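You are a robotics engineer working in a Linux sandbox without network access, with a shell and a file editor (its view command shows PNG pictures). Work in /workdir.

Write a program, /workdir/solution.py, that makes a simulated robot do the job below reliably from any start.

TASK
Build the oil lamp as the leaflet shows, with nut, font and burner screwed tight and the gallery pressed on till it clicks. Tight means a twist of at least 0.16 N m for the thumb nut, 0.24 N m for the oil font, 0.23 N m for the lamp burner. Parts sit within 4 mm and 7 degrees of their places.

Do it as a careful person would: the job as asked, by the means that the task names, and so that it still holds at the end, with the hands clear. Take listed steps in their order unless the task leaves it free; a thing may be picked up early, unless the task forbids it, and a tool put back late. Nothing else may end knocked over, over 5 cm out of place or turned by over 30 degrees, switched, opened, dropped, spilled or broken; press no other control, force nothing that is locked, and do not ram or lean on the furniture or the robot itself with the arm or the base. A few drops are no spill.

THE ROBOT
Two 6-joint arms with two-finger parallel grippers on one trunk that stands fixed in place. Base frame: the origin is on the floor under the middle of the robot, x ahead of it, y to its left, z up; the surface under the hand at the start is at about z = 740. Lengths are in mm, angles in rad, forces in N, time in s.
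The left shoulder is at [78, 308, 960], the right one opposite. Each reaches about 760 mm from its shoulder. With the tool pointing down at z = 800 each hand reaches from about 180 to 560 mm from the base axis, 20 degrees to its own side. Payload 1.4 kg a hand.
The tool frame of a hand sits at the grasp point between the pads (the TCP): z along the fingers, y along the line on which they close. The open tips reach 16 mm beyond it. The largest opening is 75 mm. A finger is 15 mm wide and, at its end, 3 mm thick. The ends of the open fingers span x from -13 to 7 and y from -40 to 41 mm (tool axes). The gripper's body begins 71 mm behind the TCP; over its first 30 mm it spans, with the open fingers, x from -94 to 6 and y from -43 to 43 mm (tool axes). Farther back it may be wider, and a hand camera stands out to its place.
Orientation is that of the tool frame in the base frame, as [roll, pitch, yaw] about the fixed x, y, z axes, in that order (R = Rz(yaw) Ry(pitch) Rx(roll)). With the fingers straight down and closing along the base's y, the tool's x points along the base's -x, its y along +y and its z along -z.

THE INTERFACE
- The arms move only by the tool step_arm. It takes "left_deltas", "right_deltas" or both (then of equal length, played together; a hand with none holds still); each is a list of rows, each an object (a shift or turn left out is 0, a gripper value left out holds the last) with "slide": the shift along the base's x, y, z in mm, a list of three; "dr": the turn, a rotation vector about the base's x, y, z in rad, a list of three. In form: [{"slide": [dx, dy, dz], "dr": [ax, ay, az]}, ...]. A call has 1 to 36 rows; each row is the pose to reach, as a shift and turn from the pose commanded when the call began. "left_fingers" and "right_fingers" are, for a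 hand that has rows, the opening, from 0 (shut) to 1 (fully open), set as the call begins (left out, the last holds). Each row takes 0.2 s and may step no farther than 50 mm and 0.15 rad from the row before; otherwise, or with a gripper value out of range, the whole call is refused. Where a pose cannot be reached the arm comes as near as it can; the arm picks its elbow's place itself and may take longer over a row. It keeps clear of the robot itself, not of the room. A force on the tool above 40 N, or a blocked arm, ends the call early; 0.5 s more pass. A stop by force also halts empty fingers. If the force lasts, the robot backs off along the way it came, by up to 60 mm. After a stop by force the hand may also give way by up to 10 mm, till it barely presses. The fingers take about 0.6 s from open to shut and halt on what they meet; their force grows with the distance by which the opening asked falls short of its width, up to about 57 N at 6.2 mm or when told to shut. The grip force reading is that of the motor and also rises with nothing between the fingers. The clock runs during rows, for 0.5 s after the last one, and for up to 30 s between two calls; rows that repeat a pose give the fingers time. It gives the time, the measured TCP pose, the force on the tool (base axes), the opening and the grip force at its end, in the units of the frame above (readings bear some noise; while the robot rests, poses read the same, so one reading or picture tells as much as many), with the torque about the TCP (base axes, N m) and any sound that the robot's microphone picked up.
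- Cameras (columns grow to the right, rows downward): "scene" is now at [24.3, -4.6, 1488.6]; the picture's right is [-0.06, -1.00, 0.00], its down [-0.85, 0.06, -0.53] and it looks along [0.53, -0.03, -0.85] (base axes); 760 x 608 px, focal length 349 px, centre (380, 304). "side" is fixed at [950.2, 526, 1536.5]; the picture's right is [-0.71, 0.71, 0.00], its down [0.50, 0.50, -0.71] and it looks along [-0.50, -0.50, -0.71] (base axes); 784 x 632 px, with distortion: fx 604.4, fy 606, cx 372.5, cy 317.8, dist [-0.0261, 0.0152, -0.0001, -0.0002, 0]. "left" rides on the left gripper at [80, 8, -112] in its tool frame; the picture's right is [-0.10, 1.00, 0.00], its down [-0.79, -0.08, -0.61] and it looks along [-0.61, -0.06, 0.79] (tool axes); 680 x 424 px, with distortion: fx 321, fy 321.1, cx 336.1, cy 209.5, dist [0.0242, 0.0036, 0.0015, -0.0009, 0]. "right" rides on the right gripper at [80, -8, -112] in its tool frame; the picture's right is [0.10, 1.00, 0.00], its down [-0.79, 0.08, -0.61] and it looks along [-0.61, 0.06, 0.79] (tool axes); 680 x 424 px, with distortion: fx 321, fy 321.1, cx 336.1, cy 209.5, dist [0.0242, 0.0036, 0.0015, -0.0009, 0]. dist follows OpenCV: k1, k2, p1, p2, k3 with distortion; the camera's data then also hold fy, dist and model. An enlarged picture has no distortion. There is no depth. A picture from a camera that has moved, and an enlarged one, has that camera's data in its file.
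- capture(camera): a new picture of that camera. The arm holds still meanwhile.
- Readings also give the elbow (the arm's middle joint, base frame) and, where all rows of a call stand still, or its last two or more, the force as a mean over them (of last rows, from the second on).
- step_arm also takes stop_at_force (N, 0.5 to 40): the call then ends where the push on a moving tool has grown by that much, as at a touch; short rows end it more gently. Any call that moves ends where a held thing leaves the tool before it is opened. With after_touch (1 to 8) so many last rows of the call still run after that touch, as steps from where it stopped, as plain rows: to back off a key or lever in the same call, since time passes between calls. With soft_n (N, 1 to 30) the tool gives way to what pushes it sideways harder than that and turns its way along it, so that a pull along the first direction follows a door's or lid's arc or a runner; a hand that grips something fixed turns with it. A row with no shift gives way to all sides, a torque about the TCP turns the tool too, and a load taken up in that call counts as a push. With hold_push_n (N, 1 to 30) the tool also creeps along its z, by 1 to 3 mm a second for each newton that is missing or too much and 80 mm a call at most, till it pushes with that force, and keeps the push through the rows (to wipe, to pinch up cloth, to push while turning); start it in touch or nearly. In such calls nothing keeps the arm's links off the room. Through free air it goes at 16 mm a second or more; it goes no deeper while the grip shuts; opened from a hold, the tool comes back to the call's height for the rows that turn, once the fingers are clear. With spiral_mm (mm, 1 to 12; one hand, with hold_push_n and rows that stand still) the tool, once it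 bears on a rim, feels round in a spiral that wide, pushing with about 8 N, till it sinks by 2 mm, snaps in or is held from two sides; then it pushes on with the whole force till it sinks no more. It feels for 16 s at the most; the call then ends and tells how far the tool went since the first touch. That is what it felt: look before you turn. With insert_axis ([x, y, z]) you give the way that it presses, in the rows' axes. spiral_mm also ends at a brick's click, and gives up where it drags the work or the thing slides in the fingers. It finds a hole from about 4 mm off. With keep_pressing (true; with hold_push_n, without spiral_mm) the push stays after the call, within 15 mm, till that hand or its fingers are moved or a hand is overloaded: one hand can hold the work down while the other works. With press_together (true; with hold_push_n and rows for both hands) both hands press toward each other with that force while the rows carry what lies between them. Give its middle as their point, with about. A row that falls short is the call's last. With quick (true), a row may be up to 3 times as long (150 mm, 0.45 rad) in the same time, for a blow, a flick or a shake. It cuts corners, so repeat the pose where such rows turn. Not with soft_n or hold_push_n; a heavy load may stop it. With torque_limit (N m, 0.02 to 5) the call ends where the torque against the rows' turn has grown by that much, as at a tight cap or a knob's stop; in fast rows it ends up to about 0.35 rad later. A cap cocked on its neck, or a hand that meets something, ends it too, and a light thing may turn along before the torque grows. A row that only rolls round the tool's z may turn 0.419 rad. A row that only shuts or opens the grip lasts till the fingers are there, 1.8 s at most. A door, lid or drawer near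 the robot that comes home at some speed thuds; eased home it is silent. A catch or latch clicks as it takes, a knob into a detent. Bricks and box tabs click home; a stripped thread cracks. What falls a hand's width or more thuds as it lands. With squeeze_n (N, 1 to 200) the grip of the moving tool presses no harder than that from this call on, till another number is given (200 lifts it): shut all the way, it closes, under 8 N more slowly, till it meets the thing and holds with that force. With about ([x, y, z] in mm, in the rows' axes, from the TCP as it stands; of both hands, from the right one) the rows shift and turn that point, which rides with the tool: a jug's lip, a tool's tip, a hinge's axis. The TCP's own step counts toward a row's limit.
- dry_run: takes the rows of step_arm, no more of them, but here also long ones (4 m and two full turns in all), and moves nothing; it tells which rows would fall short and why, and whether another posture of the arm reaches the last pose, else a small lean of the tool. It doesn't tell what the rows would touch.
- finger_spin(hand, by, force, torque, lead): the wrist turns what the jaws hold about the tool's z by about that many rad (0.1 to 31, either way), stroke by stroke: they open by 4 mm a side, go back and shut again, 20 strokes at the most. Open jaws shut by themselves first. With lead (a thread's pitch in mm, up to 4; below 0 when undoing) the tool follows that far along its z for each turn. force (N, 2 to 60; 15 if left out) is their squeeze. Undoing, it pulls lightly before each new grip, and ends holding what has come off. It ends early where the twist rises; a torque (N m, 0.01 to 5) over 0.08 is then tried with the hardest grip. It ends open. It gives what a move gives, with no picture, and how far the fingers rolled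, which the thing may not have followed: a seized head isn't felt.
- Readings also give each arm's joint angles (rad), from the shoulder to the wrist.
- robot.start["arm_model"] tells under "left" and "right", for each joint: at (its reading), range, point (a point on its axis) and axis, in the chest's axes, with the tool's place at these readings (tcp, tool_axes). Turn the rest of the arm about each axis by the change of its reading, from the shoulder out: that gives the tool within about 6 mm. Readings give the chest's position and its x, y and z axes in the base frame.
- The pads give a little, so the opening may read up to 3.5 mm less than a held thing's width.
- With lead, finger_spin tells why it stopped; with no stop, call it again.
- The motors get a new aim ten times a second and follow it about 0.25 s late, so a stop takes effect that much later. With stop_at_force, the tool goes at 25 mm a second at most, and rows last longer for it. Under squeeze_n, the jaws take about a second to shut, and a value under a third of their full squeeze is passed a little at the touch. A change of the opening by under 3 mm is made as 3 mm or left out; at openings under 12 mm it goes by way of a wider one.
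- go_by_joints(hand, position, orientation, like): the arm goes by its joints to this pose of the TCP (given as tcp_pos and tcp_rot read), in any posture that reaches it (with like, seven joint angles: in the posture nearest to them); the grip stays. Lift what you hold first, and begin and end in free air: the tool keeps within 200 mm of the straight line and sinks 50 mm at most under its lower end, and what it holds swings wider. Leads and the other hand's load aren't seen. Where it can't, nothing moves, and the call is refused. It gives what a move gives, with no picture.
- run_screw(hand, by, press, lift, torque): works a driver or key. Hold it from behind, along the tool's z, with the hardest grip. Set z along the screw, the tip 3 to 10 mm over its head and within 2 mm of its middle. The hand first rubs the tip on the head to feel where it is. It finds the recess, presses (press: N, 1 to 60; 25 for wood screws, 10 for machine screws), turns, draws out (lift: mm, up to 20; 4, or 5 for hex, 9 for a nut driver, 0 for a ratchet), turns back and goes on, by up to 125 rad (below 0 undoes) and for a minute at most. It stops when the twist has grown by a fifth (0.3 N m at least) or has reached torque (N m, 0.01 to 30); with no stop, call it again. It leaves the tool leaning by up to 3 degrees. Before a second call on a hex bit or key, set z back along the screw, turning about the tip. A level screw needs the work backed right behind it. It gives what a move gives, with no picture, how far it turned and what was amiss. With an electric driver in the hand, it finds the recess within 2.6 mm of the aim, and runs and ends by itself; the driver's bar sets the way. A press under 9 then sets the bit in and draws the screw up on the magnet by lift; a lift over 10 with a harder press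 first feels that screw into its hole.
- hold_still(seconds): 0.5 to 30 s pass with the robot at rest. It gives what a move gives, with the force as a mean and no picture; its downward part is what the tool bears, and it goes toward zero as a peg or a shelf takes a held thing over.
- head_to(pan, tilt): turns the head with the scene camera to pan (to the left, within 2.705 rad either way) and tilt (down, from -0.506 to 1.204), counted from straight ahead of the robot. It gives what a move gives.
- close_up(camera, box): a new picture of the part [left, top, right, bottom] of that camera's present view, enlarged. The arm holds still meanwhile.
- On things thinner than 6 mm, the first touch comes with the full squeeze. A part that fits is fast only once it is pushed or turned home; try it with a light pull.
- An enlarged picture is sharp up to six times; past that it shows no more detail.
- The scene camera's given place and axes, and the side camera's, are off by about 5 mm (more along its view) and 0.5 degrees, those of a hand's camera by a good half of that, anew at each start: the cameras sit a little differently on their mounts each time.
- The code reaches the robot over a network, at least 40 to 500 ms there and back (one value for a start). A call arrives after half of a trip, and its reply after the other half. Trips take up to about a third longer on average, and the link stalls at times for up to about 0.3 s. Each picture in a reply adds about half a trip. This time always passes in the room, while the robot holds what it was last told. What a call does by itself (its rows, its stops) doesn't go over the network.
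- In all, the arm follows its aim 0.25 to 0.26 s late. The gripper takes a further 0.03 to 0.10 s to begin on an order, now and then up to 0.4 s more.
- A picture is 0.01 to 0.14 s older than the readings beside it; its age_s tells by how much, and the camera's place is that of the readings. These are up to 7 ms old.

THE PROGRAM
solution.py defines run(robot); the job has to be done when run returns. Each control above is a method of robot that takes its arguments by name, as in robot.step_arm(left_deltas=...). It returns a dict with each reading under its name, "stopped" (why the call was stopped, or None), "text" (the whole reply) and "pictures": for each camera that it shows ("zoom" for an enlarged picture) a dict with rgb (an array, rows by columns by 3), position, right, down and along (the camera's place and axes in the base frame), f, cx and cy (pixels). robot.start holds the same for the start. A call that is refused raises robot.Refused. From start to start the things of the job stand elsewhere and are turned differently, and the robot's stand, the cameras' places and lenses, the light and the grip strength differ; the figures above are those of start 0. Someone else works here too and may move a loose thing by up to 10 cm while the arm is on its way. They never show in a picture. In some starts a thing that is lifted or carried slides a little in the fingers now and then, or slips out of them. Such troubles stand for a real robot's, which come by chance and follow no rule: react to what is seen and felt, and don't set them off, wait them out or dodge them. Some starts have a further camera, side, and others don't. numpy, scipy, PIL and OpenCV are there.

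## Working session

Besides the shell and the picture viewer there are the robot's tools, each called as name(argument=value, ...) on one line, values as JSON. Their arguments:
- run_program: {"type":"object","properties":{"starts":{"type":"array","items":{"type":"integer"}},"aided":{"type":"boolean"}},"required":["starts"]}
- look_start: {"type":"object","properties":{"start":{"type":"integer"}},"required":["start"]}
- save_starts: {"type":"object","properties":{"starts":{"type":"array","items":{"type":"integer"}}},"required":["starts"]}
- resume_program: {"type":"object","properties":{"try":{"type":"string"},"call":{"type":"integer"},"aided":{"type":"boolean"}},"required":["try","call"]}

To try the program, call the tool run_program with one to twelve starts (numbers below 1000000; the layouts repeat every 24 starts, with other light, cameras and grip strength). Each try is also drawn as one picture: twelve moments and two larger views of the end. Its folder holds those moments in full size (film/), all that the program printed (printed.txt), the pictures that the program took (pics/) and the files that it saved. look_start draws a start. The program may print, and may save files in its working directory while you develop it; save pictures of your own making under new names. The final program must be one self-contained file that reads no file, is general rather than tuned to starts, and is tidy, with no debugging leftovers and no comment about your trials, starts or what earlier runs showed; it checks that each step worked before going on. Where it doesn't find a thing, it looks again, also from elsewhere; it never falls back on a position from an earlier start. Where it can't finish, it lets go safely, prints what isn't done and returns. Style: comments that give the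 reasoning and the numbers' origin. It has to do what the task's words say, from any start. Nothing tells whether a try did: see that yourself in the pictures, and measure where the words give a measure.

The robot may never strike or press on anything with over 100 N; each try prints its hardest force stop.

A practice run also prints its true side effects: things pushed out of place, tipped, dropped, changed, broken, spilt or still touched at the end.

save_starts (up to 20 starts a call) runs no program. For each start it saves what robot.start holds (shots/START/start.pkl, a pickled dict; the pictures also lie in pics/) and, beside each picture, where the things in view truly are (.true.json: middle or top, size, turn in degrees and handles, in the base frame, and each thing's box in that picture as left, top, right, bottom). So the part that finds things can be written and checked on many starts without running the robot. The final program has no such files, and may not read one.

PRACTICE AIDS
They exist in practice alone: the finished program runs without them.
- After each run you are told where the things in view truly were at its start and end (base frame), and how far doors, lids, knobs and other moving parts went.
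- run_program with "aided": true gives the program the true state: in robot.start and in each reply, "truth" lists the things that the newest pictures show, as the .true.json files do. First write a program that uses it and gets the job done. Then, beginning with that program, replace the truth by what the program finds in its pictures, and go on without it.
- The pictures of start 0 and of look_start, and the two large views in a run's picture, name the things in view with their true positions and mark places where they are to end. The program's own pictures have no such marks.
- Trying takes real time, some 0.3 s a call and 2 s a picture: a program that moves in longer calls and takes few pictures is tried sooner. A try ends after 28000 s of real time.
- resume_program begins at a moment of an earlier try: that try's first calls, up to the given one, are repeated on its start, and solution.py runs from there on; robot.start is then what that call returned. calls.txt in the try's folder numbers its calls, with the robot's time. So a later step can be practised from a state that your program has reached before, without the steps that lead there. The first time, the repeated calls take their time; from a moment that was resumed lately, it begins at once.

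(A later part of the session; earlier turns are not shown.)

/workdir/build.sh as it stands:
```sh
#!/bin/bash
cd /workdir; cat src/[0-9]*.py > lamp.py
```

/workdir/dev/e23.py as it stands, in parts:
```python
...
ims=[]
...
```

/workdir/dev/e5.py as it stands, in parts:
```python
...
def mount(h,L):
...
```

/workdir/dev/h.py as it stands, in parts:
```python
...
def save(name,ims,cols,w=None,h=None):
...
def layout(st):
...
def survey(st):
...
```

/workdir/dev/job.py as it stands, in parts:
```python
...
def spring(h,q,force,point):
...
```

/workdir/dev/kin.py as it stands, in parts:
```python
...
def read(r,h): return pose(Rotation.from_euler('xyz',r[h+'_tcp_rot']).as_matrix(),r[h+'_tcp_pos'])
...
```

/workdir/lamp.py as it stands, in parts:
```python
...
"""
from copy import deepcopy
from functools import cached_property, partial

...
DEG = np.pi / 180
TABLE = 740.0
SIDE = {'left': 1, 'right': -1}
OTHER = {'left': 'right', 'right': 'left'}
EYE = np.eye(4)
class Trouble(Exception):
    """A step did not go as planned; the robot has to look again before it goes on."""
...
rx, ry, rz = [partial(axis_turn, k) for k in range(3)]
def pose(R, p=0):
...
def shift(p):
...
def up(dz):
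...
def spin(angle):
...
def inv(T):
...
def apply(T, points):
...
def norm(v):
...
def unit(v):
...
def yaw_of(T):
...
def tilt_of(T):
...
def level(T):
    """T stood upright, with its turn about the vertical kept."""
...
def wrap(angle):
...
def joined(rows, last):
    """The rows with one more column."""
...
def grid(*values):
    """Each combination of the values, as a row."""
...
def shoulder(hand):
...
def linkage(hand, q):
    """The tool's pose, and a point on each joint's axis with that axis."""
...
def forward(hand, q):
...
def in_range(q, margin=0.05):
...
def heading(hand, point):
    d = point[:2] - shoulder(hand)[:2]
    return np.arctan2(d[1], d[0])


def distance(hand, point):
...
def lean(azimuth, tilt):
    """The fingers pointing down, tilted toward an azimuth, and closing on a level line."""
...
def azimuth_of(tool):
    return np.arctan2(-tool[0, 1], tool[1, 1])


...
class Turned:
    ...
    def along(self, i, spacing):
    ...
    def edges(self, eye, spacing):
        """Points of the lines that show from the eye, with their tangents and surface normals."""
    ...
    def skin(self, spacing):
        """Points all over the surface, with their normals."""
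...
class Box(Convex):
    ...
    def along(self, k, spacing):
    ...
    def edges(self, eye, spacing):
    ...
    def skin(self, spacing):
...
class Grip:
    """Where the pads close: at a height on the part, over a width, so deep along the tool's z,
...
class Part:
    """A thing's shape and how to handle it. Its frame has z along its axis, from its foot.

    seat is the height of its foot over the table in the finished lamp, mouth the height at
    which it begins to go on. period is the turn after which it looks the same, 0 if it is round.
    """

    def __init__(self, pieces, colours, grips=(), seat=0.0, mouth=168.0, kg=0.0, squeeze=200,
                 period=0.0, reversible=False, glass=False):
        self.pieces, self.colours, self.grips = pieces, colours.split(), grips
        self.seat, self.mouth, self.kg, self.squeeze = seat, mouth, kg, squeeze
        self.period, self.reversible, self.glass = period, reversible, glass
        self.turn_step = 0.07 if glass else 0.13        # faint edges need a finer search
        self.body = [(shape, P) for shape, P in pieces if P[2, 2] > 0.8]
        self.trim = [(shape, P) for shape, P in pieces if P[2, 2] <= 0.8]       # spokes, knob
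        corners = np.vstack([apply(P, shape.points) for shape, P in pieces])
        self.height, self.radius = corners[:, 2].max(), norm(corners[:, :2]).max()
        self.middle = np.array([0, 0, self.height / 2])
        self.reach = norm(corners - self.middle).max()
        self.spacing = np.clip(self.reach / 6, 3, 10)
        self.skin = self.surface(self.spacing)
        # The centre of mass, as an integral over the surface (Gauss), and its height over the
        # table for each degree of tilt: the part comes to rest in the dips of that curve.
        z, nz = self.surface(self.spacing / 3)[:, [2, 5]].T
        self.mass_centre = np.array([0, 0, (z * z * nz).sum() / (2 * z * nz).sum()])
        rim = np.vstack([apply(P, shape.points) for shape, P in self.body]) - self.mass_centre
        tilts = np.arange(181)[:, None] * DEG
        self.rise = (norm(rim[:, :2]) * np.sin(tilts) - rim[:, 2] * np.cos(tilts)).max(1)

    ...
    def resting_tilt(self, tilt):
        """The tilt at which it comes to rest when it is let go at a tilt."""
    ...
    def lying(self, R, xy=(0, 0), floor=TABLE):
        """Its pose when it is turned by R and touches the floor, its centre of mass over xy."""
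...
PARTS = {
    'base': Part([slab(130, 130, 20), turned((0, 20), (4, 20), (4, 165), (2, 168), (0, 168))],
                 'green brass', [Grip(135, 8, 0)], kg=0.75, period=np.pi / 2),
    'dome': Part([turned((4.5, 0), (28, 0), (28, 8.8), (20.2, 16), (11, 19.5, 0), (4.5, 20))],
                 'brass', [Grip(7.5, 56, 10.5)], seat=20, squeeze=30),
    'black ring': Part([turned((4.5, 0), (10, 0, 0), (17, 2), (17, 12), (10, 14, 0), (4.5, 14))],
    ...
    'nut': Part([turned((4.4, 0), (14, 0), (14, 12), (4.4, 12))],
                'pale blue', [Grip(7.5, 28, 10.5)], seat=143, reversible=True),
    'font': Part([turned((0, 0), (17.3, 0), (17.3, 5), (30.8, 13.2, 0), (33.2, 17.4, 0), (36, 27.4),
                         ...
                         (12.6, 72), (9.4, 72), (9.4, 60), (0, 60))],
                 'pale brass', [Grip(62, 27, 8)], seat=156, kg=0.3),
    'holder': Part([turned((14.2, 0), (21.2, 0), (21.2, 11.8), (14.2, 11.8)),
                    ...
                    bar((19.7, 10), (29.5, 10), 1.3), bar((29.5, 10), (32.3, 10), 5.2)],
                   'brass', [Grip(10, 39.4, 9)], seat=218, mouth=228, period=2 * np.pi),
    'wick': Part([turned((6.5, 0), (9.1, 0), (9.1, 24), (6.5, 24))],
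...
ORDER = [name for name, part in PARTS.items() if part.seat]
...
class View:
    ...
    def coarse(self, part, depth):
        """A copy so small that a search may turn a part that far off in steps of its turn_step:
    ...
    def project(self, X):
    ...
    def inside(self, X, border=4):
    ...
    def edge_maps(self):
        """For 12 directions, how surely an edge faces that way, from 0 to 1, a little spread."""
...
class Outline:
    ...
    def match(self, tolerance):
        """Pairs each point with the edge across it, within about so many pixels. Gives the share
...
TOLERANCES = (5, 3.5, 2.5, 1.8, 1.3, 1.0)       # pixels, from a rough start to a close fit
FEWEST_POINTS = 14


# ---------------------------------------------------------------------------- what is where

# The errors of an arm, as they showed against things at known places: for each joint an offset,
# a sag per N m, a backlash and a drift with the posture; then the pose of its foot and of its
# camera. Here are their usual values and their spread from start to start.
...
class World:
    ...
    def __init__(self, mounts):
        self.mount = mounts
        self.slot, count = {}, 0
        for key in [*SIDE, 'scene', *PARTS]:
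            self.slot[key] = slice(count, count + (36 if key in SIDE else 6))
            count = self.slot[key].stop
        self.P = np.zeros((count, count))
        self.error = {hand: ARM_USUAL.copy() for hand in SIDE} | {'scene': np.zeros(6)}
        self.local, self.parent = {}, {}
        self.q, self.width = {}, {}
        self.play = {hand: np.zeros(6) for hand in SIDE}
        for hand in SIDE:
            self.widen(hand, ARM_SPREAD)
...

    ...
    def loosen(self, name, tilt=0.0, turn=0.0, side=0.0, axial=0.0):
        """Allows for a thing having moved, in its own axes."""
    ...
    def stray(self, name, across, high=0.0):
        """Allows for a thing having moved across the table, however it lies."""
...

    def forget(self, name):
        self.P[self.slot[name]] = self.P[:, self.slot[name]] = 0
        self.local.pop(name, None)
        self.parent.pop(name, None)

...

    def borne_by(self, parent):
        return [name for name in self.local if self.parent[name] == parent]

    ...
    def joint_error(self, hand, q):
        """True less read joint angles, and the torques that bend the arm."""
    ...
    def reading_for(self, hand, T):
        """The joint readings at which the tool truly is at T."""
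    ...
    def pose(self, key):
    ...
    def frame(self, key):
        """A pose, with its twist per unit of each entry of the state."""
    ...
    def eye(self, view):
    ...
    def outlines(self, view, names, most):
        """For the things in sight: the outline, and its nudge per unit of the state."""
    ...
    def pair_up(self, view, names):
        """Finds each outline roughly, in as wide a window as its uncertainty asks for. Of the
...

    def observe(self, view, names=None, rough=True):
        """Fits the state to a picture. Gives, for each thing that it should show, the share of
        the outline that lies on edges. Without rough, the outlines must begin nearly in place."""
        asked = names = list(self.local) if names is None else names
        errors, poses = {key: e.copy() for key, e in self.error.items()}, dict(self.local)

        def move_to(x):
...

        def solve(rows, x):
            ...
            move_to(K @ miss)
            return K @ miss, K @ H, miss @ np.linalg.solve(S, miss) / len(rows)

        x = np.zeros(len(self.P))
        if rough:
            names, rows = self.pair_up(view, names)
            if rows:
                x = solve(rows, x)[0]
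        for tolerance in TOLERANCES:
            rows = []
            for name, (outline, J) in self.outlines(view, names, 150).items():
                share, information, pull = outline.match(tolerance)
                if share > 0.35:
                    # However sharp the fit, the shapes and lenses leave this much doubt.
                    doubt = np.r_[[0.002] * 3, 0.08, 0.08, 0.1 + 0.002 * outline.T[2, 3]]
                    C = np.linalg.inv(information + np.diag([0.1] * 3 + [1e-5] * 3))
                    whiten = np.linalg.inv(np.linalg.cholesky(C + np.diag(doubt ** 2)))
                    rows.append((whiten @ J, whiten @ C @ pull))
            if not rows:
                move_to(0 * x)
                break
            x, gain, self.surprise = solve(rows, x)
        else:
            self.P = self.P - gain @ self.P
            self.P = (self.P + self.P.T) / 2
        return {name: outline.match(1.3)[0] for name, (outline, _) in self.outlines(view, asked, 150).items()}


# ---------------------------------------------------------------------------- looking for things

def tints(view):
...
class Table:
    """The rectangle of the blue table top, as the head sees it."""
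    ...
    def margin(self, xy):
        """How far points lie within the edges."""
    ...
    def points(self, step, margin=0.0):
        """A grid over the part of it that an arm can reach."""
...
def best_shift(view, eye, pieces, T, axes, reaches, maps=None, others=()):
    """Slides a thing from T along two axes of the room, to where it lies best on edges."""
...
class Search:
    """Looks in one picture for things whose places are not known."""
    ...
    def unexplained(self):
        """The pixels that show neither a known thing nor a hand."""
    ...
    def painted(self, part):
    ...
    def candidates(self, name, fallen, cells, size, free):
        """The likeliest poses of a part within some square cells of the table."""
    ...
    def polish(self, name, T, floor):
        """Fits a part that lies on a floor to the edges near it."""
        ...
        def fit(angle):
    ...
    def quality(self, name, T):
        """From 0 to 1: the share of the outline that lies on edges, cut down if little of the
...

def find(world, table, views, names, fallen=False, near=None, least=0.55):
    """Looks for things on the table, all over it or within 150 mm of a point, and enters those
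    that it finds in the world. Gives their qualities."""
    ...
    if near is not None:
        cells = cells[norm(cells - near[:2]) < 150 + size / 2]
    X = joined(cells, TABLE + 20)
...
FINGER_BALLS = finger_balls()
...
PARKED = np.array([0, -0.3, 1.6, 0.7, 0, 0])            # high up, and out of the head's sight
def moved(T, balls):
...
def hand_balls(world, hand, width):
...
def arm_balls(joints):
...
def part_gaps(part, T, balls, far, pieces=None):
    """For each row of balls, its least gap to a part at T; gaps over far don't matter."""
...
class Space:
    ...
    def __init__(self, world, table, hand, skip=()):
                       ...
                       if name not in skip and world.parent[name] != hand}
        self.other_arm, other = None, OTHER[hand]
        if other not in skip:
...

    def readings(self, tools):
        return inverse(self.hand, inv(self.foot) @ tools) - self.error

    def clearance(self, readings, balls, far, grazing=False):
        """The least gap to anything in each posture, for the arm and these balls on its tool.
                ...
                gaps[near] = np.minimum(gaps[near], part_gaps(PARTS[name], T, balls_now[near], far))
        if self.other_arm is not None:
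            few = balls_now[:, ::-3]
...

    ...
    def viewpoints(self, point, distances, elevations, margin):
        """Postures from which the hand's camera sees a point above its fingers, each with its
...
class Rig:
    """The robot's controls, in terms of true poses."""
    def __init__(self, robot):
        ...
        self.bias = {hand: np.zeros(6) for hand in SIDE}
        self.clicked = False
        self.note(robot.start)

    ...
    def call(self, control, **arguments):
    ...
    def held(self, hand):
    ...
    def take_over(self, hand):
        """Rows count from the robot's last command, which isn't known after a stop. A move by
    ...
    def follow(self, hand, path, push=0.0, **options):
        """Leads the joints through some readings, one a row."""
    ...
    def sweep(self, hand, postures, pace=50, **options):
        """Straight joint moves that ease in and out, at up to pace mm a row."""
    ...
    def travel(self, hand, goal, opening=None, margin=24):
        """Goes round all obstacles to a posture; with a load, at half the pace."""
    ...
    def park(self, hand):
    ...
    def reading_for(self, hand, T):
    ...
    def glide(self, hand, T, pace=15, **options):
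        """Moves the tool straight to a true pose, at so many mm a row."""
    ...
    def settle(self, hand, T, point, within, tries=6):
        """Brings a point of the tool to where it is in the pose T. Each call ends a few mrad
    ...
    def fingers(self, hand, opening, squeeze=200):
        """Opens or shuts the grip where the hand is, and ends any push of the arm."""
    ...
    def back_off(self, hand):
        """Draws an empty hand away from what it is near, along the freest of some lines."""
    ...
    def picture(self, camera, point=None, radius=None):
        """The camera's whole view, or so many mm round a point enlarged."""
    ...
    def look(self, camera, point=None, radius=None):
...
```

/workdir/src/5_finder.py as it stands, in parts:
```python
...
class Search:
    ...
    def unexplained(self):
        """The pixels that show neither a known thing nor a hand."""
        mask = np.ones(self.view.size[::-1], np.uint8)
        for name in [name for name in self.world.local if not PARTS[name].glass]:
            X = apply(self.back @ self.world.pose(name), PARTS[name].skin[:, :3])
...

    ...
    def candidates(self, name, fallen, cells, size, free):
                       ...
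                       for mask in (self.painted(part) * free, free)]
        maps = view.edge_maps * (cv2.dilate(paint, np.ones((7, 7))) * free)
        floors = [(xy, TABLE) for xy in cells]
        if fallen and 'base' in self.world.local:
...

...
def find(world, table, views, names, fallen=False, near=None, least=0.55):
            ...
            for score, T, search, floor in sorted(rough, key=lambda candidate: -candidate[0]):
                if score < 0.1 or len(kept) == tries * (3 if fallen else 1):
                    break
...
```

```bash
cd /workdir/dev && cat > e26.py <<'EOF'
from h import *
import lamp
ims=[]
for st in map(int,sys.argv[1:]):
    W,V=survey(st); tb=Table(V[0]); L=layout(st)
    find(W,tb,V[:1],['leaflet'],least=0.3); find(W,tb,V[1:],[n for n in PARTS if n not in('leaflet','chimney')])
    S=[Search(W,tb,v) for v in V[1:]]
    size=0.13*(S[0].eye[2,3]-TABLE); cells=tb.points(size,size/2); X=joined(cells,TABLE+20)
    oc=np.array([np.abs(s.view.project(apply(s.back,X))/s.view.size-0.5).max(1) for s in S])
    sh=[cells[(oc.argmin(0)==k)&(oc[k]<0.5)] for k in range(len(S))]
    r=[c for s,h in zip(S,sh) if len(h) for c in s.candidates('chimney',False,h,size,s.unexplained())]
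    r.sort(key=lambda c:-c[0])
    print(st,[(round(float(c[0]),2),int(norm(c[1][:2,3]-L['chimney'][:2,3]))) for c in r[:8]])
    for c in r:
        if norm(c[1][:2,3]-L['chimney'][:2,3])<25:
            T=c[2].polish('chimney',c[1],TABLE); print('  true rank',[i for i,x in enumerate(r) if x is c],c[0],c[2].quality('chimney',T))
    k=oc[:,norm(cells-L['chimney'][:2,3]).argmin()].argmin(); s=S[k]; uv=s.view.project(apply(s.back@L['chimney'],[0,0,56])).astype(int)
    sl=np.s_[max(0,uv[1]-130):uv[1]+130,max(0,uv[0]-130):uv[0]+130]
    ims.append(np.ascontiguousarray(s.view.rgb[sl])); ims.append(np.dstack([s.painted(PARTS['chimney'])*255,s.unexplained()*255,s.unexplained()*0]).astype(np.uint8)[sl])
    v=s.view.coarse(PARTS['chimney'],800); print(v.size); m=cv2.resize(v.edge_maps.max(0),s.view.size.tolist()); ims.append(np.dstack([m*255]*3).astype(np.uint8)[sl])
save('a',ims,3)
EOF
python e26.py 35 33 27
```

```text
35 [(0.23, 598), (0.23, 734), (0.23, 67), (0.23, 170), (0.22, 640), (0.21, 694), (0.21, 628), (0.21, 640)]
  true rank [11] 0.18874958 0.8
[506 405]
33 [(0.41, 6), (0.25, 1036), (0.25, 1029), (0.24, 1069), (0.23, 341), (0.23, 1075), (0.23, 340), (0.23, 1002)]
  true rank [0] 0.41037974 0.8918918918918919
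  true rank [23] 0.14463413 0.42567567567567566
[506 405]
27 [(0.43, 1), (0.28, 346), (0.27, 886), (0.26, 857), (0.25, 313), (0.24, 861), (0.24, 851), (0.24, 849)]
  true rank [0] 0.4339494 0.8850574712643678
[337 270]
```

View /workdir/pics/a.png

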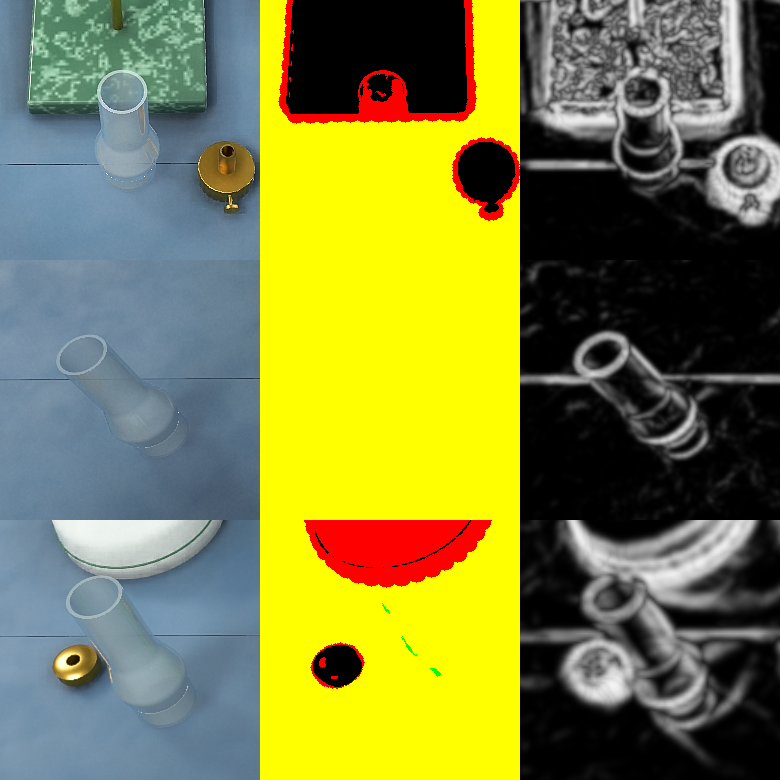

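```bash
cd /workdir && python - <<'EOF'
p='src/5_finder.py'; s=open(p).read()
s=s.replace('''        maps = view.edge_maps * (cv2.dilate(paint, np.ones((7, 7))) * free)
''','''        # It may stand before a known thing, so those pixels get what a chance fit would score.
        maps = np.where(free, view.edge_maps * cv2.dilate(paint, np.ones((7, 7))), np.float32(0.17))
''')
s=s.replace("if score < 0.1 or","if score < 0.18 or")
open(p,'w').write(s)
EOF
./build.sh; cd dev; (python e23.py 24 25 26 27 28 29 > /tmp/a.txt & python e23.py 30 31 32 33 34 35 > /tmp/b.txt; wait; cat /tmp/a.txt /tmp/b.txt | cut -c1-100); python e26.py 35
```

```text
24 9s missing [] low {} WRONG {} yaw [0, 1, 4] [-6.78  3.33] [2.9  2.43] [ 0.19 -0.21  0.  ] [-4.96 
25 8s missing [] low {} WRONG {} yaw [-1, 0, 0] [-3.99 -2.71] [1.46 2.09] [ 0.05 -0.33 -0.01] [-6.2 
26 8s missing [] low {} WRONG {} yaw [1, 0, 3] [-2.55  7.35] [1.79 2.49] [-0.46 -0.5   0.05] [-7.25 
27 7s missing [] low {'base': 0.72} WRONG {} yaw [0, 0, 2] [-1.77 -2.77] [1.42 2.04] [ 0.56  0.17 -0
28 8s missing [] low {'base': 0.74} WRONG {} yaw [0, 0, 1] [-2.03  3.16] [2.45 2.03] [0.09 0.35 0.06
29 8s missing [] low {'base': 0.73} WRONG {} yaw [0, 0, 1] [ 0.86 -1.67] [1.75 2.12] [ 0.27 -0.18 -0
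30 9s missing [] low {} WRONG {} yaw [0, -1, 14] [ 1.57 -1.48] [2.23 1.74] [ 0.76  0.08 -0.07] [-2.2
31 8s missing [] low {} WRONG {} yaw [0, -1, -4] [-9.29  1.03] [1.31 2.33] [-0.51 -0.27  0.06] [-6.5
32 8s missing [] low {'base': 0.63} WRONG {} yaw [0, 0, -4] [-4.23 -1.73] [1.21 2.64] [ 0.12 -0.3   
33 8s missing [] low {'base': 0.73} WRONG {} yaw [0, 0, 1] [-3.46  0.59] [1.24 2.24] [ 0.26 -0.41 -0
34 8s missing [] low {} WRONG {} yaw [-1, 0, 2] [ 2.7  -0.07] [2.86 2.09] [0.04 0.1  0.04] [-1.77 -3
35 8s missing ['chimney'] low {} WRONG {} yaw [1, 0, 0] [0.02 4.23] [2.38 1.93] [0.07 0.21 0.  ] [-0
35 [(0.34, 67), (0.29, 62), (0.25, 179), (0.24, 181), (0.23, 598), (0.23, 734), (0.23, 230), (0.23, 190)]
[506 405]
```

```bash
cd /workdir && python - <<'EOF'
p='src/5_finder.py'; s=open(p).read()
s=s.replace('''        # It may stand before a known thing, so those pixels get what a chance fit would score.
        maps = np.where(free, view.edge_maps * cv2.dilate(paint, np.ones((7, 7))), np.float32(0.17))
''','''        maps = view.edge_maps * (cv2.dilate(paint, np.ones((7, 7))) * free)
''')
s=s.replace("if score < 0.18 or","if score < 0.12 or")
s=s.replace('''        """The pixels that show neither a known thing nor a hand."""''','''        """The pixels that show no known thing. The base is left in, as things may lie on it."""''')
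s=s.replace("for name in [name for name in self.world.local if not PARTS[name].glass]:","for name in [name for name in self.world.local if name != 'base' and not PARTS[name].glass]:")
open(p,'w').write(s)
EOF
./build.sh; cd dev; (python e23.py 24 25 26 27 28 29 > /tmp/a.txt & python e23.py 30 31 32 33 34 35 > /tmp/b.txt; wait; cat /tmp/a.txt /tmp/b.txt | cut -c1-70); python e26.py 35 27 29 33 24 25 26 28 30 31 32 34 | grep -v '^\['
```

```text
24 9s missing [] low {} WRONG {} yaw [0, 1, 4] [-6.78  3.33] [2.9  2.4
25 9s missing [] low {} WRONG {} yaw [-1, 0, 0] [-3.99 -2.71] [1.46 2.
26 8s missing [] low {} WRONG {} yaw [1, 0, 3] [-2.55  7.35] [1.79 2.4
27 8s missing [] low {'base': 0.72} WRONG {} yaw [0, 0, 2] [-1.77 -2.7
28 8s missing [] low {'base': 0.74} WRONG {} yaw [0, 0, 1] [-2.03  3.1
29 8s missing [] low {'base': 0.73} WRONG {} yaw [0, 0, 1] [ 0.86 -1.6
30 8s missing [] low {} WRONG {} yaw [0, -1, 14] [ 1.57 -1.48] [2.23 1
31 9s missing [] low {} WRONG {} yaw [0, -1, -4] [-9.29  1.03] [1.31 2
32 9s missing [] low {'base': 0.63} WRONG {} yaw [0, 0, -4] [-4.23 -1.
33 8s missing [] low {'base': 0.73} WRONG {} yaw [0, 0, 1] [-3.46  0.5
34 8s missing [] low {} WRONG {} yaw [-1, 0, 2] [ 2.7  -0.07] [2.86 2.
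35 8s missing [] low {} WRONG {} yaw [1, 0, 0] [-0.24  4.2 ] [2.28 1.9
35 [(0.54, 3), (0.3, 68), (0.23, 598), (0.23, 734), (0.23, 170), (0.22, 640), (0.21, 694), (0.21, 628)]
  true rank [0] 0.54111844 0.8
27 [(0.43, 1), (0.28, 346), (0.27, 886), (0.26, 857), (0.25, 313), (0.24, 861), (0.24, 851), (0.24, 849)]
  true rank [0] 0.4339494 0.8850574712643678
29 [(0.52, 1), (0.52, 2), (0.35, 901), (0.32, 1115), (0.3, 246), (0.29, 1064), (0.28, 458), (0.26, 947)]
  true rank [0] 0.5231371 0.8653846153846154
  true rank [1] 0.521728 0.8653846153846154
  true rank [18] 0.22796945 0.7756410256410257
33 [(0.41, 6), (0.25, 1036), (0.25, 1029), (0.24, 1069), (0.23, 341), (0.23, 1075), (0.23, 340), (0.23, 1002)]
  true rank [0] 0.41037974 0.8918918918918919
  true rank [29] 0.14463413 0.42567567567567566
24 [(0.68, 11), (0.43, 10), (0.3, 15), (0.27, 16), (0.25, 144), (0.25, 339), (0.24, 614), (0.24, 1076)]
  true rank [0] 0.67668676 0.9430379746835443
  true rank [1] 0.43395662 0.9430379746835443
  true rank [2] 0.29502895 0.45569620253164556
  true rank [3] 0.27211368 0.36875
25 [(0.66, 5), (0.32, 143), (0.32, 233), (0.3, 4), (0.28, 142), (0.25, 233), (0.24, 262), (0.24, 625)]
  true rank [0] 0.6591308 0.9047619047619048
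  true rank [3] 0.3012557 0.43373493975903615
26 [(0.53, 6), (0.29, 682), (0.26, 372), (0.26, 586), (0.25, 595), (0.25, 600), (0.25, 575), (0.24, 370)]
  true rank [0] 0.5349659 0.7988165680473372
28 [(0.46, 4), (0.4, 419), (0.31, 324), (0.3, 925), (0.3, 326), (0.29, 321), (0.29, 320), (0.28, 879)]
  true rank [0] 0.46103987 0.8628571428571429
30 [(0.55, 0), (0.37, 4), (0.29, 856), (0.25, 653), (0.25, 781), (0.25, 220), (0.24, 785), (0.24, 209)]
  true rank [0] 0.5493356 0.896969696969697
  true rank [1] 0.37348548 0.896969696969697
31 [(0.54, 7), (0.52, 8), (0.51, 8), (0.48, 9), (0.3, 232), (0.28, 233), (0.23, 813), (0.23, 791)]
  true rank [0] 0.5396335 0.7708333333333334
  true rank [1] 0.52308565 0.7884615384615384
  true rank [2] 0.51453865 0.7884615384615384
  true rank [3] 0.47800565 0.7395833333333334
32 [(0.62, 3), (0.62, 4), (0.34, 140), (0.28, 145), (0.27, 832), (0.27, 157), (0.26, 57), (0.25, 216)]
  true rank [0] 0.6243001 0.7857142857142857
  true rank [1] 0.61664164 0.7857142857142857
34 [(0.56, 6), (0.43, 7), (0.3, 771), (0.28, 4), (0.26, 749), (0.26, 735), (0.25, 293), (0.25, 575)]
  true rank [0] 0.55812776 0.8360655737704918
  true rank [1] 0.42647165 0.8306010928961749
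  true rank [3] 0.28287688 0.825136612021858
  true rank [19] 0.19833516 0.366120218579235
```

```bash
cd /workdir && cat > src/8_scout.py <<'EOF'
# ---------------------------------------------------------------------------- keeping track

class Scout:
    """Finds the things, and keeps checking that they are where they should be."""

    def __init__(self, rig):
        self.rig, self.world = rig, rig.world

    def begin(self):
        rig = self.rig
        for hand in SIDE:
            rig.take_over(hand)
            rig.sweep(hand, [PARKED], opening=75)
        rig.call('head_to', pan=0.0, tilt=1.0)
        whole = rig.lens['scene'] = rig.picture('scene')
        rig.table = Table(whole)
        find(self.world, rig.table, [whole], ['leaflet'], least=0.3)
        find(self.world, rig.table, self.tiles(), self.lost())

    def lost(self):
        return [name for name in PARTS if name not in self.world.local and name != 'leaflet']

    def tiles(self):
        """The table top in eight enlarged pictures."""
        table = self.rig.table
        xy = grid([-0.5, 0.5], [-0.75, -0.25, 0.25, 0.75]) * table.half
        return [self.rig.picture('scene', point, 210) for point in apply(table.T, joined(xy, 20))]

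    def close_look(self, camera, name):
        return self.rig.look(camera, self.world.middle(name), PARTS[name].reach + 40)

    def calibrate(self, hand):
        """Learns an arm's errors by viewing the known things from seven unlike postures. Till then
        the hand may be 40 mm from where it is read, so it stays high."""
        rig, world = self.rig, self.world
        points = np.array([world.middle(name) for name in world.local if name != 'leaflet'])
        space = rig.space(hand)
        postures = np.vstack([space.viewpoints(point, [300, 380], [0.7, 1.0, 1.3], 80)[0]
                              for point in points[np.argsort(distance(hand, points))[:10:2]]])
        X = moved(np.linalg.inv(forward(hand, postures) @ world.mount[hand]), joined(points, 0))[..., :3]
        counts = (rig.lens[hand].inside(X, 30) & (X[..., 1] < 0) & (norm(X) < 550)).sum(1)
        postures = postures[np.argsort(-counts)[:max((counts >= 5).sum(), 40)]]
        novelty, good = np.full(len(postures), 9.0), 0
        for _ in range(14):
            posture = postures[novelty.argmax()]
            novelty = np.minimum(novelty, norm(postures - posture))
            rig.travel(hand, posture, margin=70)
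            good += fitting(world.observe(rig.picture(hand), least=4)) >= 4
            if good == 7:
                return rig.park(hand)
        raise Trouble(f'the {hand} camera does not show the things')

    def expect(self, shares, name=None):
        """Checks what a picture showed. The thing that is wanted must be in it; at other loose
        things that seem to be gone, the head takes a second look."""
        if name and shares.get(name, 0) < SEEN:
            raise Trouble(f'the {name} is not where it should be')
        for other in self.world.borne_by(None):
            if other != 'leaflet' and shares.get(other, 1) < 0.3:
                self.world.stray(other, 2)
                if self.close_look('scene', other).get(other, 1) < 0.4:
                    raise Trouble(f'the {other} is no longer where it was')

    def survey(self):
        """Checks all that is on the table, and looks for what is gone: with the head, then on
        the lamp, then with the hands from other sides."""
        rig, world = self.rig, self.world
        for hand in SIDE:
            rig.park(hand)
        tiles = self.tiles()
        loose = [name for name in world.borne_by(None) if name != 'leaflet']
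        for name in loose:
            world.jostle(name, 2)
        results = [world.observe(tile) for tile in tiles]
        for name in loose:
            if max([shares[name] for shares in results if name in shares], default=1) < SEEN:
                if name == 'base':
                    self.find_lamp(tiles)
                else:
                    world.forget(name)
        for name in find(world, rig.table, tiles, self.lost(), fallen=True):
            self.examine(name)
        for name in self.lost():
            self.hunt(name)

    def find_lamp(self, tiles):
        """Finds the base anew, and takes along what is on it."""
        world = self.world
        before, stack = world.pose('base'), {name: world.local[name] for name in world.borne_by('base')}
        for name in [*stack, 'base']:
            world.forget(name)
        now = world.pose('base') if find(world, self.rig.table, tiles, ['base'], least=0.35) else before
        quarters = round((yaw_of(before) - yaw_of(now)) / (np.pi / 2))
        world.put('base', now @ spin(quarters * np.pi / 2), turn=0.03, side=3)
        for name, T in stack.items():
            world.put(name, world.pose('base') @ T, 'base', turn=0.1, side=0.5, axial=1)

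    def view_from(self, hand, point, distances, elevations, side=None):
        """Brings a hand's camera to see a point, if it can; best from the azimuth side."""
        postures, choices = self.rig.space(hand).viewpoints(point, distances, elevations, 30)
        cost = norm(postures - self.world.q[hand]) * 0.1 + np.abs(choices[:, 3]) * 0.2
        if side is not None:
            cost += np.abs(wrap(choices[:, 0] - side))
        if len(cost):
            self.rig.travel(hand, postures[cost.argmin()], 75)
        return len(cost) > 0

    def examine(self, name):
        """From above, a part that is upside down looks much like an upright one. So one that may
        have fallen is viewed from near and low."""
        rig, world = self.rig, self.world
        before, point = world.pose(name), world.middle(name)
        hand = min(SIDE, key=lambda hand: distance(hand, point))
        rig.park(OTHER[hand])
        if PARTS[name].seat and self.view_from(hand, point, [260, 330], [0.6, 0.8]):
            rig.look(hand)
            view = rig.picture(hand, point, PARTS[name].reach + 50)
            world.forget(name)
            if not find(world, rig.table, [view], [name], True, point, 20):
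                world.put(name, before)
                world.jostle(name, 5)

    def hunt(self, name):
        """Looks for a thing that the head doesn't see, beginning where it was last."""
        rig, world = self.rig, self.world
        points = joined(rig.table.points(250, 110), TABLE)
        points = points[np.argsort(norm(points - world.last_seen.get(name, points.mean(0))))]
        if 'base' in world.local and PARTS[name].seat:
            point = apply(world.pose('base'), [0, 0, (PARTS[name].seat + world.lamp_top()) / 2])
            for hand in SIDE:
                rig.park(OTHER[hand])
                if self.view_from(hand, point, [330, 400], [0.3, 0.5]):
                    rig.look(hand)
                    if self.find_on_lamp(name, rig.picture(hand, point, 120)):
                        return
        for point in points:
            for hand in SIDE:
                rig.park(OTHER[hand])
                if self.view_from(hand, point, [330, 400], [0.9, 1.3], SIDE[hand] * np.pi / 2):
                    view = rig.picture(hand)
                    world.observe(view)
                    if find(world, rig.table, [view], [name], True, point, 220):
                        return self.examine(name)

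    def find_on_lamp(self, name, view):
        """Looks for a part all along the lamp's axis."""
        world, part = self.world, PARTS[name]
        world.forget(name)
        lamp, eye = world.pose('base'), world.eye(view)
        screens = [piece for pieces in world.screens(view).values() for piece in pieces]
        coarse = view.coarse(part, norm(lamp[:3, 3] - eye[:3, 3]))
        fits = [best_shift(coarse, eye, part.body, lamp @ up(z), np.array([lamp[:3, 2], eye[:3, 0]]), [9, 9],
                           others=screens) for z in np.arange(part.seat, world.lamp_top() + 10, 15)]
        if self.try_out(name, 'base', fits, view):
            return True
        world.forget(name)
        return False

    def try_out(self, name, parent, fits, view):
        """Starts from the best three of some (score, pose) in turn, till the part fits the view."""
        for _, T in sorted(fits, key=lambda fit: -fit[0])[:3]:
            self.world.put(name, T, parent, tilt=0.08, turn=0.1, side=2.5, axial=2.5)
            if self.world.observe(view, [name]).get(name, 0) > SEEN + 0.1:
                return True
        return False

    def check_hold(self, hand):
        """Sees how a part lies in the fingers now: it may have slid, or swung between the pads."""
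        rig, world = self.rig, self.world
        name = rig.held(hand)
        part = PARTS[name]
        world.loosen(name, tilt=0.03, turn=0.03, side=1.5, axial=3)
        view = rig.picture(hand, world.middle(name), part.reach + 35)
        if world.observe(view).get(name, 0) > SEEN + 0.1:
            return
        before, tool, eye = world.pose(name), world.pose(hand), world.eye(view)
        pads, coarse = tool @ shift([0, 0, 8]), view.coarse(part, norm(world.middle(name) - eye[:3, 3]))
        fits = [best_shift(coarse, eye, part.pieces, pads @ pose(ry(swing)) @ inv(pads) @ before,
                           tool[:3, [0, 2]].T, [30, 30], others=world.screens(view)[hand])
                for swing in np.arange(-0.8, 0.8, part.turn_step / 2)]
        if not self.try_out(name, hand, fits, view):
            world.put(name, before, hand, tilt=0.05, turn=0.05, side=2, axial=3)
            if world.observe(view).get(name, 0) < SEEN - 0.1:
                raise Trouble(f'the {name} is not to be seen in the fingers')


EOF
cat > src/9_planner.py <<'EOF'
# ---------------------------------------------------------------------------- choosing how

SPINS = np.arange(32) * np.pi / 16
LIFT = 30       # mm over the table at which a part is taken up or brought down
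OVER = 14       # mm over the lamp's top at which a part comes in

# A hold is the tool's pose in the part's frame. A Goal lists poses for the part, with their
# values, from which the tool must be able to rise so far.
Goal = namedtuple('Goal', 'poses values rise')
Plan = namedtuple('Plan', 'merit hand grip hold rise tools')


def despun(hold):
    """The parts are round, so a hold is as good from any side. This is the one from azimuth 0."""
    return spin(-azimuth_of(hold)) @ hold


def trim_gaps(part, holds, width):
    """From the shut fingers to a part's spokes or knob."""
    if not part.trim:
        return np.full(holds.shape[:-2], 9.0)
    finger = FINGER_BALLS + [0, width / 2, 0, 0]
    return part_gaps(part, EYE, moved(holds, np.vstack([finger, finger * [1, -1, 1, 1]])), 9, part.trim)


class Planner:
    """Chooses hands, grips and places. It leaves out the other arm, which can make way."""

    def __init__(self, rig):
        self.rig, self.world = rig, rig.world
        self.lane = None        # from where the base stands to where it is to go

    def loose(self):
        return [name for name in self.world.borne_by(None) if PARTS[name].seat]

    def picks(self, hand, name, skip):
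        """For each grip of a part: the best hold at each lean, their merits, and the rise."""
        world, part = self.world, PARTS[name]
        T, space = world.pose(name), self.rig.space(hand, [OTHER[hand], *skip])
        upright = tilt_of(T) < 0.3
        # A fallen part may have its grip so low that only the fingers' very ends get there.
        grips = part.grips[:1] if upright else part.grips + [Grip(part.grips[0].height, part.grips[0].width, 12.5)]
        tilts = np.arange(-28, 65, 6) * DEG if upright else np.arange(-180, 180, 6) * DEG
        for rank, grip in enumerate(grips):
            holds = grip.tool(EYE, np.arctan2(T[2, 1], T[2, 0]) + SPINS, tilts[:, None])
            tools = T @ holds
            rise = max(45, apply(T, part.skin[:, :3])[:, 2].max() - apply(T, [0, 0, grip.height])[2] + 35)
            if world.parent[name] == 'base':
                rise = max(rise, world.lamp_top(name) + OVER - world.local[name][2, 3])
            slope = np.abs(tools[..., 2, 1])
            usable = (slope < 0.25) & (tools[..., 2, 2] < -0.3) & (trim_gaps(part, holds, grip.width) > 3)
            merits = np.full(usable.shape, -np.inf)
            merits[usable] = space.merit(tools[usable], hand_balls(world, hand, grip.opening), (0, 12, rise / 2, rise))
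            # At a lean of 26 degrees the wrist is midway in its range, on the table and the lamp.
            merits -= 20 * slope + 2 * bool(rank) + upright * 0.1 * np.abs(tilts[:, None] / DEG - 26)
            best = np.arange(len(tilts)), merits.argmax(1)
            good = np.isfinite(merits[best])
            if good.any():
                yield grip, holds[best][good], merits[best][good], rise

    def put(self, hand, name, holds, merits, opening, goal, skip=()):
        """The best pair of a hold and a goal's pose: its merit, the hold's number, and the pose.
        Room is worth 6 at the most, so pairs of low value need not be tried."""
        space, balls = self.rig.space(hand, [OTHER[hand], name, *skip]), hand_balls(self.world, hand, opening)
        tools = goal.poses @ despun(holds)[:, None]
        values = merits[:, None] + goal.values
        pairs = np.argwhere(tools[..., 2, 2] < -0.2)
        pairs = pairs[in_range(space.readings(tools[tuple(pairs.T)]))]
        pairs = pairs[np.argsort(-values[tuple(pairs.T)])]
        best = -np.inf, None, None
        for first in range(0, len(pairs), 200):
            chunk = tuple(pairs[first:first + 200].T)
            if values[chunk][0] + 6 < best[0]:
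                break
            total = values[chunk] + space.merit(tools[chunk], balls, np.linspace(0, goal.rise, 4))
            k = total.argmax()
            if total[k] > best[0]:
                best = total[k], chunk[0][k], goal.poses[chunk[1][k]]
        return best

    def plan(self, name, goal_for, skip=()):
        """The best way to take a part so that it can be put at its goal, or None."""
        plans = []
        for hand in SIDE:
            goal = goal_for(hand, name)
            for grip, holds, merits, rise in self.picks(hand, name, skip):
                merit, k, T = self.put(hand, name, holds, merits, grip.opening, goal, skip)
                if T is not None:
                    tools = [up(np.linspace(0, rise, 4)) @ self.world.pose(name) @ holds[k],
                             up(np.linspace(0, goal.rise, 4)) @ T @ despun(holds[k])]
                    plans.append(Plan(merit, hand, grip, holds[k], rise, np.vstack(tools)))
        return max(plans, key=lambda plan: plan.merit, default=None)

    def place_for(self, hand, goal_for):
        """Where to put a part as it truly lies in the fingers."""
        name = self.rig.held(hand)
        T = self.put(hand, name, inv(self.world.local[name])[None], np.zeros(1),
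                     min(75, self.world.width[hand] + 16), goal_for(hand, name))[2]
        if T is None:
            raise Trouble(f'the {name} cannot be put down as it is held')
        return T

    def blocker(self, name, goal_for):
        """The loose part that is most in the way of moving another, if any is."""
        others = [other for other in self.loose() if other != name]
        plan = self.plan(name, goal_for, others)
        if plan is None:
            return None
        balls = hand_balls(self.world, plan.hand, plan.grip.opening)

        def gap(other):
            space = self.rig.space(plan.hand, {OTHER[plan.hand], *PARTS} - {other})
            return space.clearance(space.readings(plan.tools), balls, 50, True).min()

        return min(others, key=gap, default=None)

    def on_lamp(self, hand, name):
        """Low on the rod there may be no room for the hand; from there the part can slide down."""
        part = PARTS[name]
        drops, spins = grid(np.arange(0, 81 if part.seat < 110 else 1, 8), SPINS).T
        return Goal(self.world.pose('base') @ up(part.rest + drops) @ spin(spins), -0.05 * drops,
                    self.world.lamp_top(name) + OVER - part.rest)

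    def on_site(self, hand, name):
        return Goal(pose(rz(SPINS), [*self.lane[1], TABLE]), 0 * SPINS, LIFT)

    def on_table(self, hand, name):
        """A free spot. Best the part is set down upright; else so that it falls upright, or
        onto its side with its foot away from the arm, from where the next grip gets it up."""
        part = PARTS[name]
        spots, values = self.free_spots(hand, name)
        tilts = np.arange(-174, 181, 6) * DEG
        rests = np.array([[part.resting_tilt(abs(wrap(tilt + d))) for d in (0, -0.1, 0.1)] for tilt in tilts])
        left = np.minimum(rests, np.pi - rests).max(1) if part.reversible else rests.max(1)
        k, j, azimuth = grid(range(len(spots)), range(len(tilts)), SPINS[::2]).T
        k, j = k.astype(int), j.astype(int)
        away = -np.sin(tilts[j]) * np.cos(azimuth - heading(hand, spots[k]))
        return Goal(part.lying(rz(azimuth) @ ry(tilts[j]), spots[k]),
                    values[k] - 30 * left[j] - 8 * np.abs(np.abs(tilts) - rests[:, 0])[j] + 3 * away, LIFT)

    def off_lane(self, xy, lane):
        """The distance from the way that the base's plate sweeps; its corners are 92 mm out."""
        start, end = lane
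        share = ((xy - start) @ (end - start) / max(norm(end - start), 1) ** 2).clip(0, 1)
        return norm(xy - start - np.multiply.outer(share, end - start)) - PARTS['base'].radius

    def free_spots(self, hand, name):
        """A few spots with room for a part and the fingers, well within reach, with their values."""
        world, part = self.world, PARTS[name]
        xy = self.rig.table.points(20, 40 + part.reach)
        room = np.min([part_gaps(PARTS[other], world.pose(other), joined(joined(xy, TABLE + 10), 0)[:, None], 130)
                       for other in world.local if other != name], 0)
        if self.lane is not None:
            room = np.minimum(room, self.off_lane(xy, self.lane) - 15)
        room -= part.radius if abs(world.pose(name)[2, 2]) > 0.95 else 1.3 * part.reach
        values = (0.15 * room.clip(None, 50) - 0.006 * norm(xy - world.middle(name)[:2])
                  - 0.04 * (np.abs(distance(hand, xy) - 410) - 60).clip(0) - 50 * (room < 10))
        chosen = []
        for k in np.argsort(-values):
            if len(chosen) < 5 and all(norm(xy[k] - xy[j]) > 60 for j in chosen):
                chosen.append(k)
        return xy[chosen], values[chosen] - values.max()

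    def in_lane(self, lane):
        return [name for name in self.world.borne_by(None) if name not in ('base', 'leaflet')
                and self.off_lane(self.world.middle(name)[:2], lane) < PARTS[name].radius + 8]

    def choose_site(self):
        """Both arms must reach the finished lamp's top, which they do up to 500 mm from their
        shoulders. Of such sites, this takes the one for which the least has to be cleared away."""
        world = self.world
        start = world.pose('base')[:2, 3]

        def cost(xy):
            far = max(distance(hand, xy) for hand in SIDE)
            if norm(xy - start) < 1:
                return 0 if far < 495 else np.inf
            if far > 485 or self.rig.table.margin(xy) < 100 or 'block' in self.in_lane((xy, xy)):
                return np.inf
            return 1 + len(self.in_lane((start, xy))) + 0.01 * abs(far - 455) + 0.002 * norm(xy - start)

        site = min([start, *grid(np.arange(350.0, 451, 10), np.arange(-90.0, 91, 10))], key=cost)
        self.lane = np.array([start, site])

    def strokes(self, name):
        """The hand and the lean that can turn a part farthest at a go, and the azimuths of that arc."""
        world, grip = self.world, PARTS[name].grips[0]
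        options = []
        for hand in SIDE:
            space, balls = self.rig.space(hand, [OTHER[hand], name]), hand_balls(world, hand, grip.opening)
            azimuths = heading(hand, world.middle(name)) + np.arange(2, -2, -0.1)
            for tilt in np.arange(0, 50, 5) * DEG:
                tools = grip.tool(world.pose(name), azimuths, tilt)
                free = space.room(np.array([tools, up(20) @ tools]), balls) > 0
                ends = np.flatnonzero(np.diff(np.r_[0, free, 0])).reshape(-1, 2)
                options += [(0.1 * (last - first) - 2 * tilt, hand, tilt, azimuths[first:last]) for first, last in ends]
        if not options:
            raise Trouble(f'no hand can turn the {name}')
        return max(options, key=lambda option: option[0])[1:]

    def watch_posture(self, hand, point, tools):
        """For the idle hand, to see a point from the side while the other comes to some poses.
        Across the worker's line of sight it shows what the worker's own camera cannot tell."""
        worker, space = OTHER[hand], self.rig.space(hand)
        for tool in tools:
            space.make_way(self.world.reading_for(worker, tool))
        postures, choices = space.viewpoints(point, [320, 380, 440], [0.2, 0.35], 30)
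        if not len(postures):
            return None
        azimuth, far, elevation, roll = choices.T
        cost = (np.abs(np.abs(wrap(azimuth - azimuth_of(tools[0]))) - 1.3) + far / 700 + elevation
                + 0.1 * np.abs(roll) + 0.1 * norm(postures - self.world.q[hand]))
        return postures[cost.argmin()]


EOF
cat > src/9z_job.py <<'EOF'
# ---------------------------------------------------------------------------- the job

PITCH = 1.25        # mm a turn, measured on the nut
FEEL = 0.17         # N m: over the threads' running friction of about 0.1, so a part has met its seat
TIPS = np.array([3.5, 0, 17.5])     # where leaning fingertips touch


class Job:
    def __init__(self, robot):
        self.rig = Rig(robot)
        self.world = self.rig.world
        self.scout, self.planner = Scout(self.rig), Planner(self.rig)

    # ------------------------------------------------------------------------ taking and leaving

    def fetch(self, name, goal_for, depth=0):
        """Takes a part so that it can be put at its goal, and gives the hand. Where that can't be
        done at once, it first moves what is in the way, or sets the part down more handily."""
        world, planner = self.world, self.planner
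        for _ in range(5):
            if name not in world.local:
                raise Trouble(f'the {name} is not to be found')
            plan = planner.plan(name, goal_for)
            if plan is None and PARTS[name].reversible and tilt_of(world.pose(name)) > 1:
                world.turn_over(name)
                plan = planner.plan(name, goal_for)
            if plan is not None:
                self.pick(name, plan)
                return plan.hand
            blocker = planner.blocker(name, goal_for) if depth < 3 else None
            if blocker is None and goal_for != planner.on_lamp:
                break
            self.move_aside(blocker or name, depth + 1)
        raise Trouble(f'no hand can get at the {name}')

    def move_aside(self, name, depth=0):
        self.set_down(self.fetch(name, self.planner.on_table, depth), self.planner.on_table)

    def pick(self, name, plan):
        rig, world, hand, grip = self.rig, self.world, plan.hand, plan.grip

        def aim(height):
            return up(height) @ world.pose(name) @ plan.hold

        rig.park(OTHER[hand])
        rig.travel(hand, rig.reading_for(hand, aim(plan.rise)), grip.opening)
        world.jostle(name, 4)
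        self.scout.expect(rig.look(hand), name)
        rig.settle(hand, aim(plan.rise), grip.point, 3, tries=2)
        rig.glide(hand, aim(12))
        world.jostle(name, 1)
        self.scout.expect(self.scout.close_look(hand, name), name)
        self.grasp(hand, name, grip, aim(0))
        # Shutting centres the part between the pads.
        tool, T = world.pose(hand), world.pose(name)
        aside = (apply(T @ plan.hold, grip.point) - tool[:3, 3]) @ tool[:3, 1]
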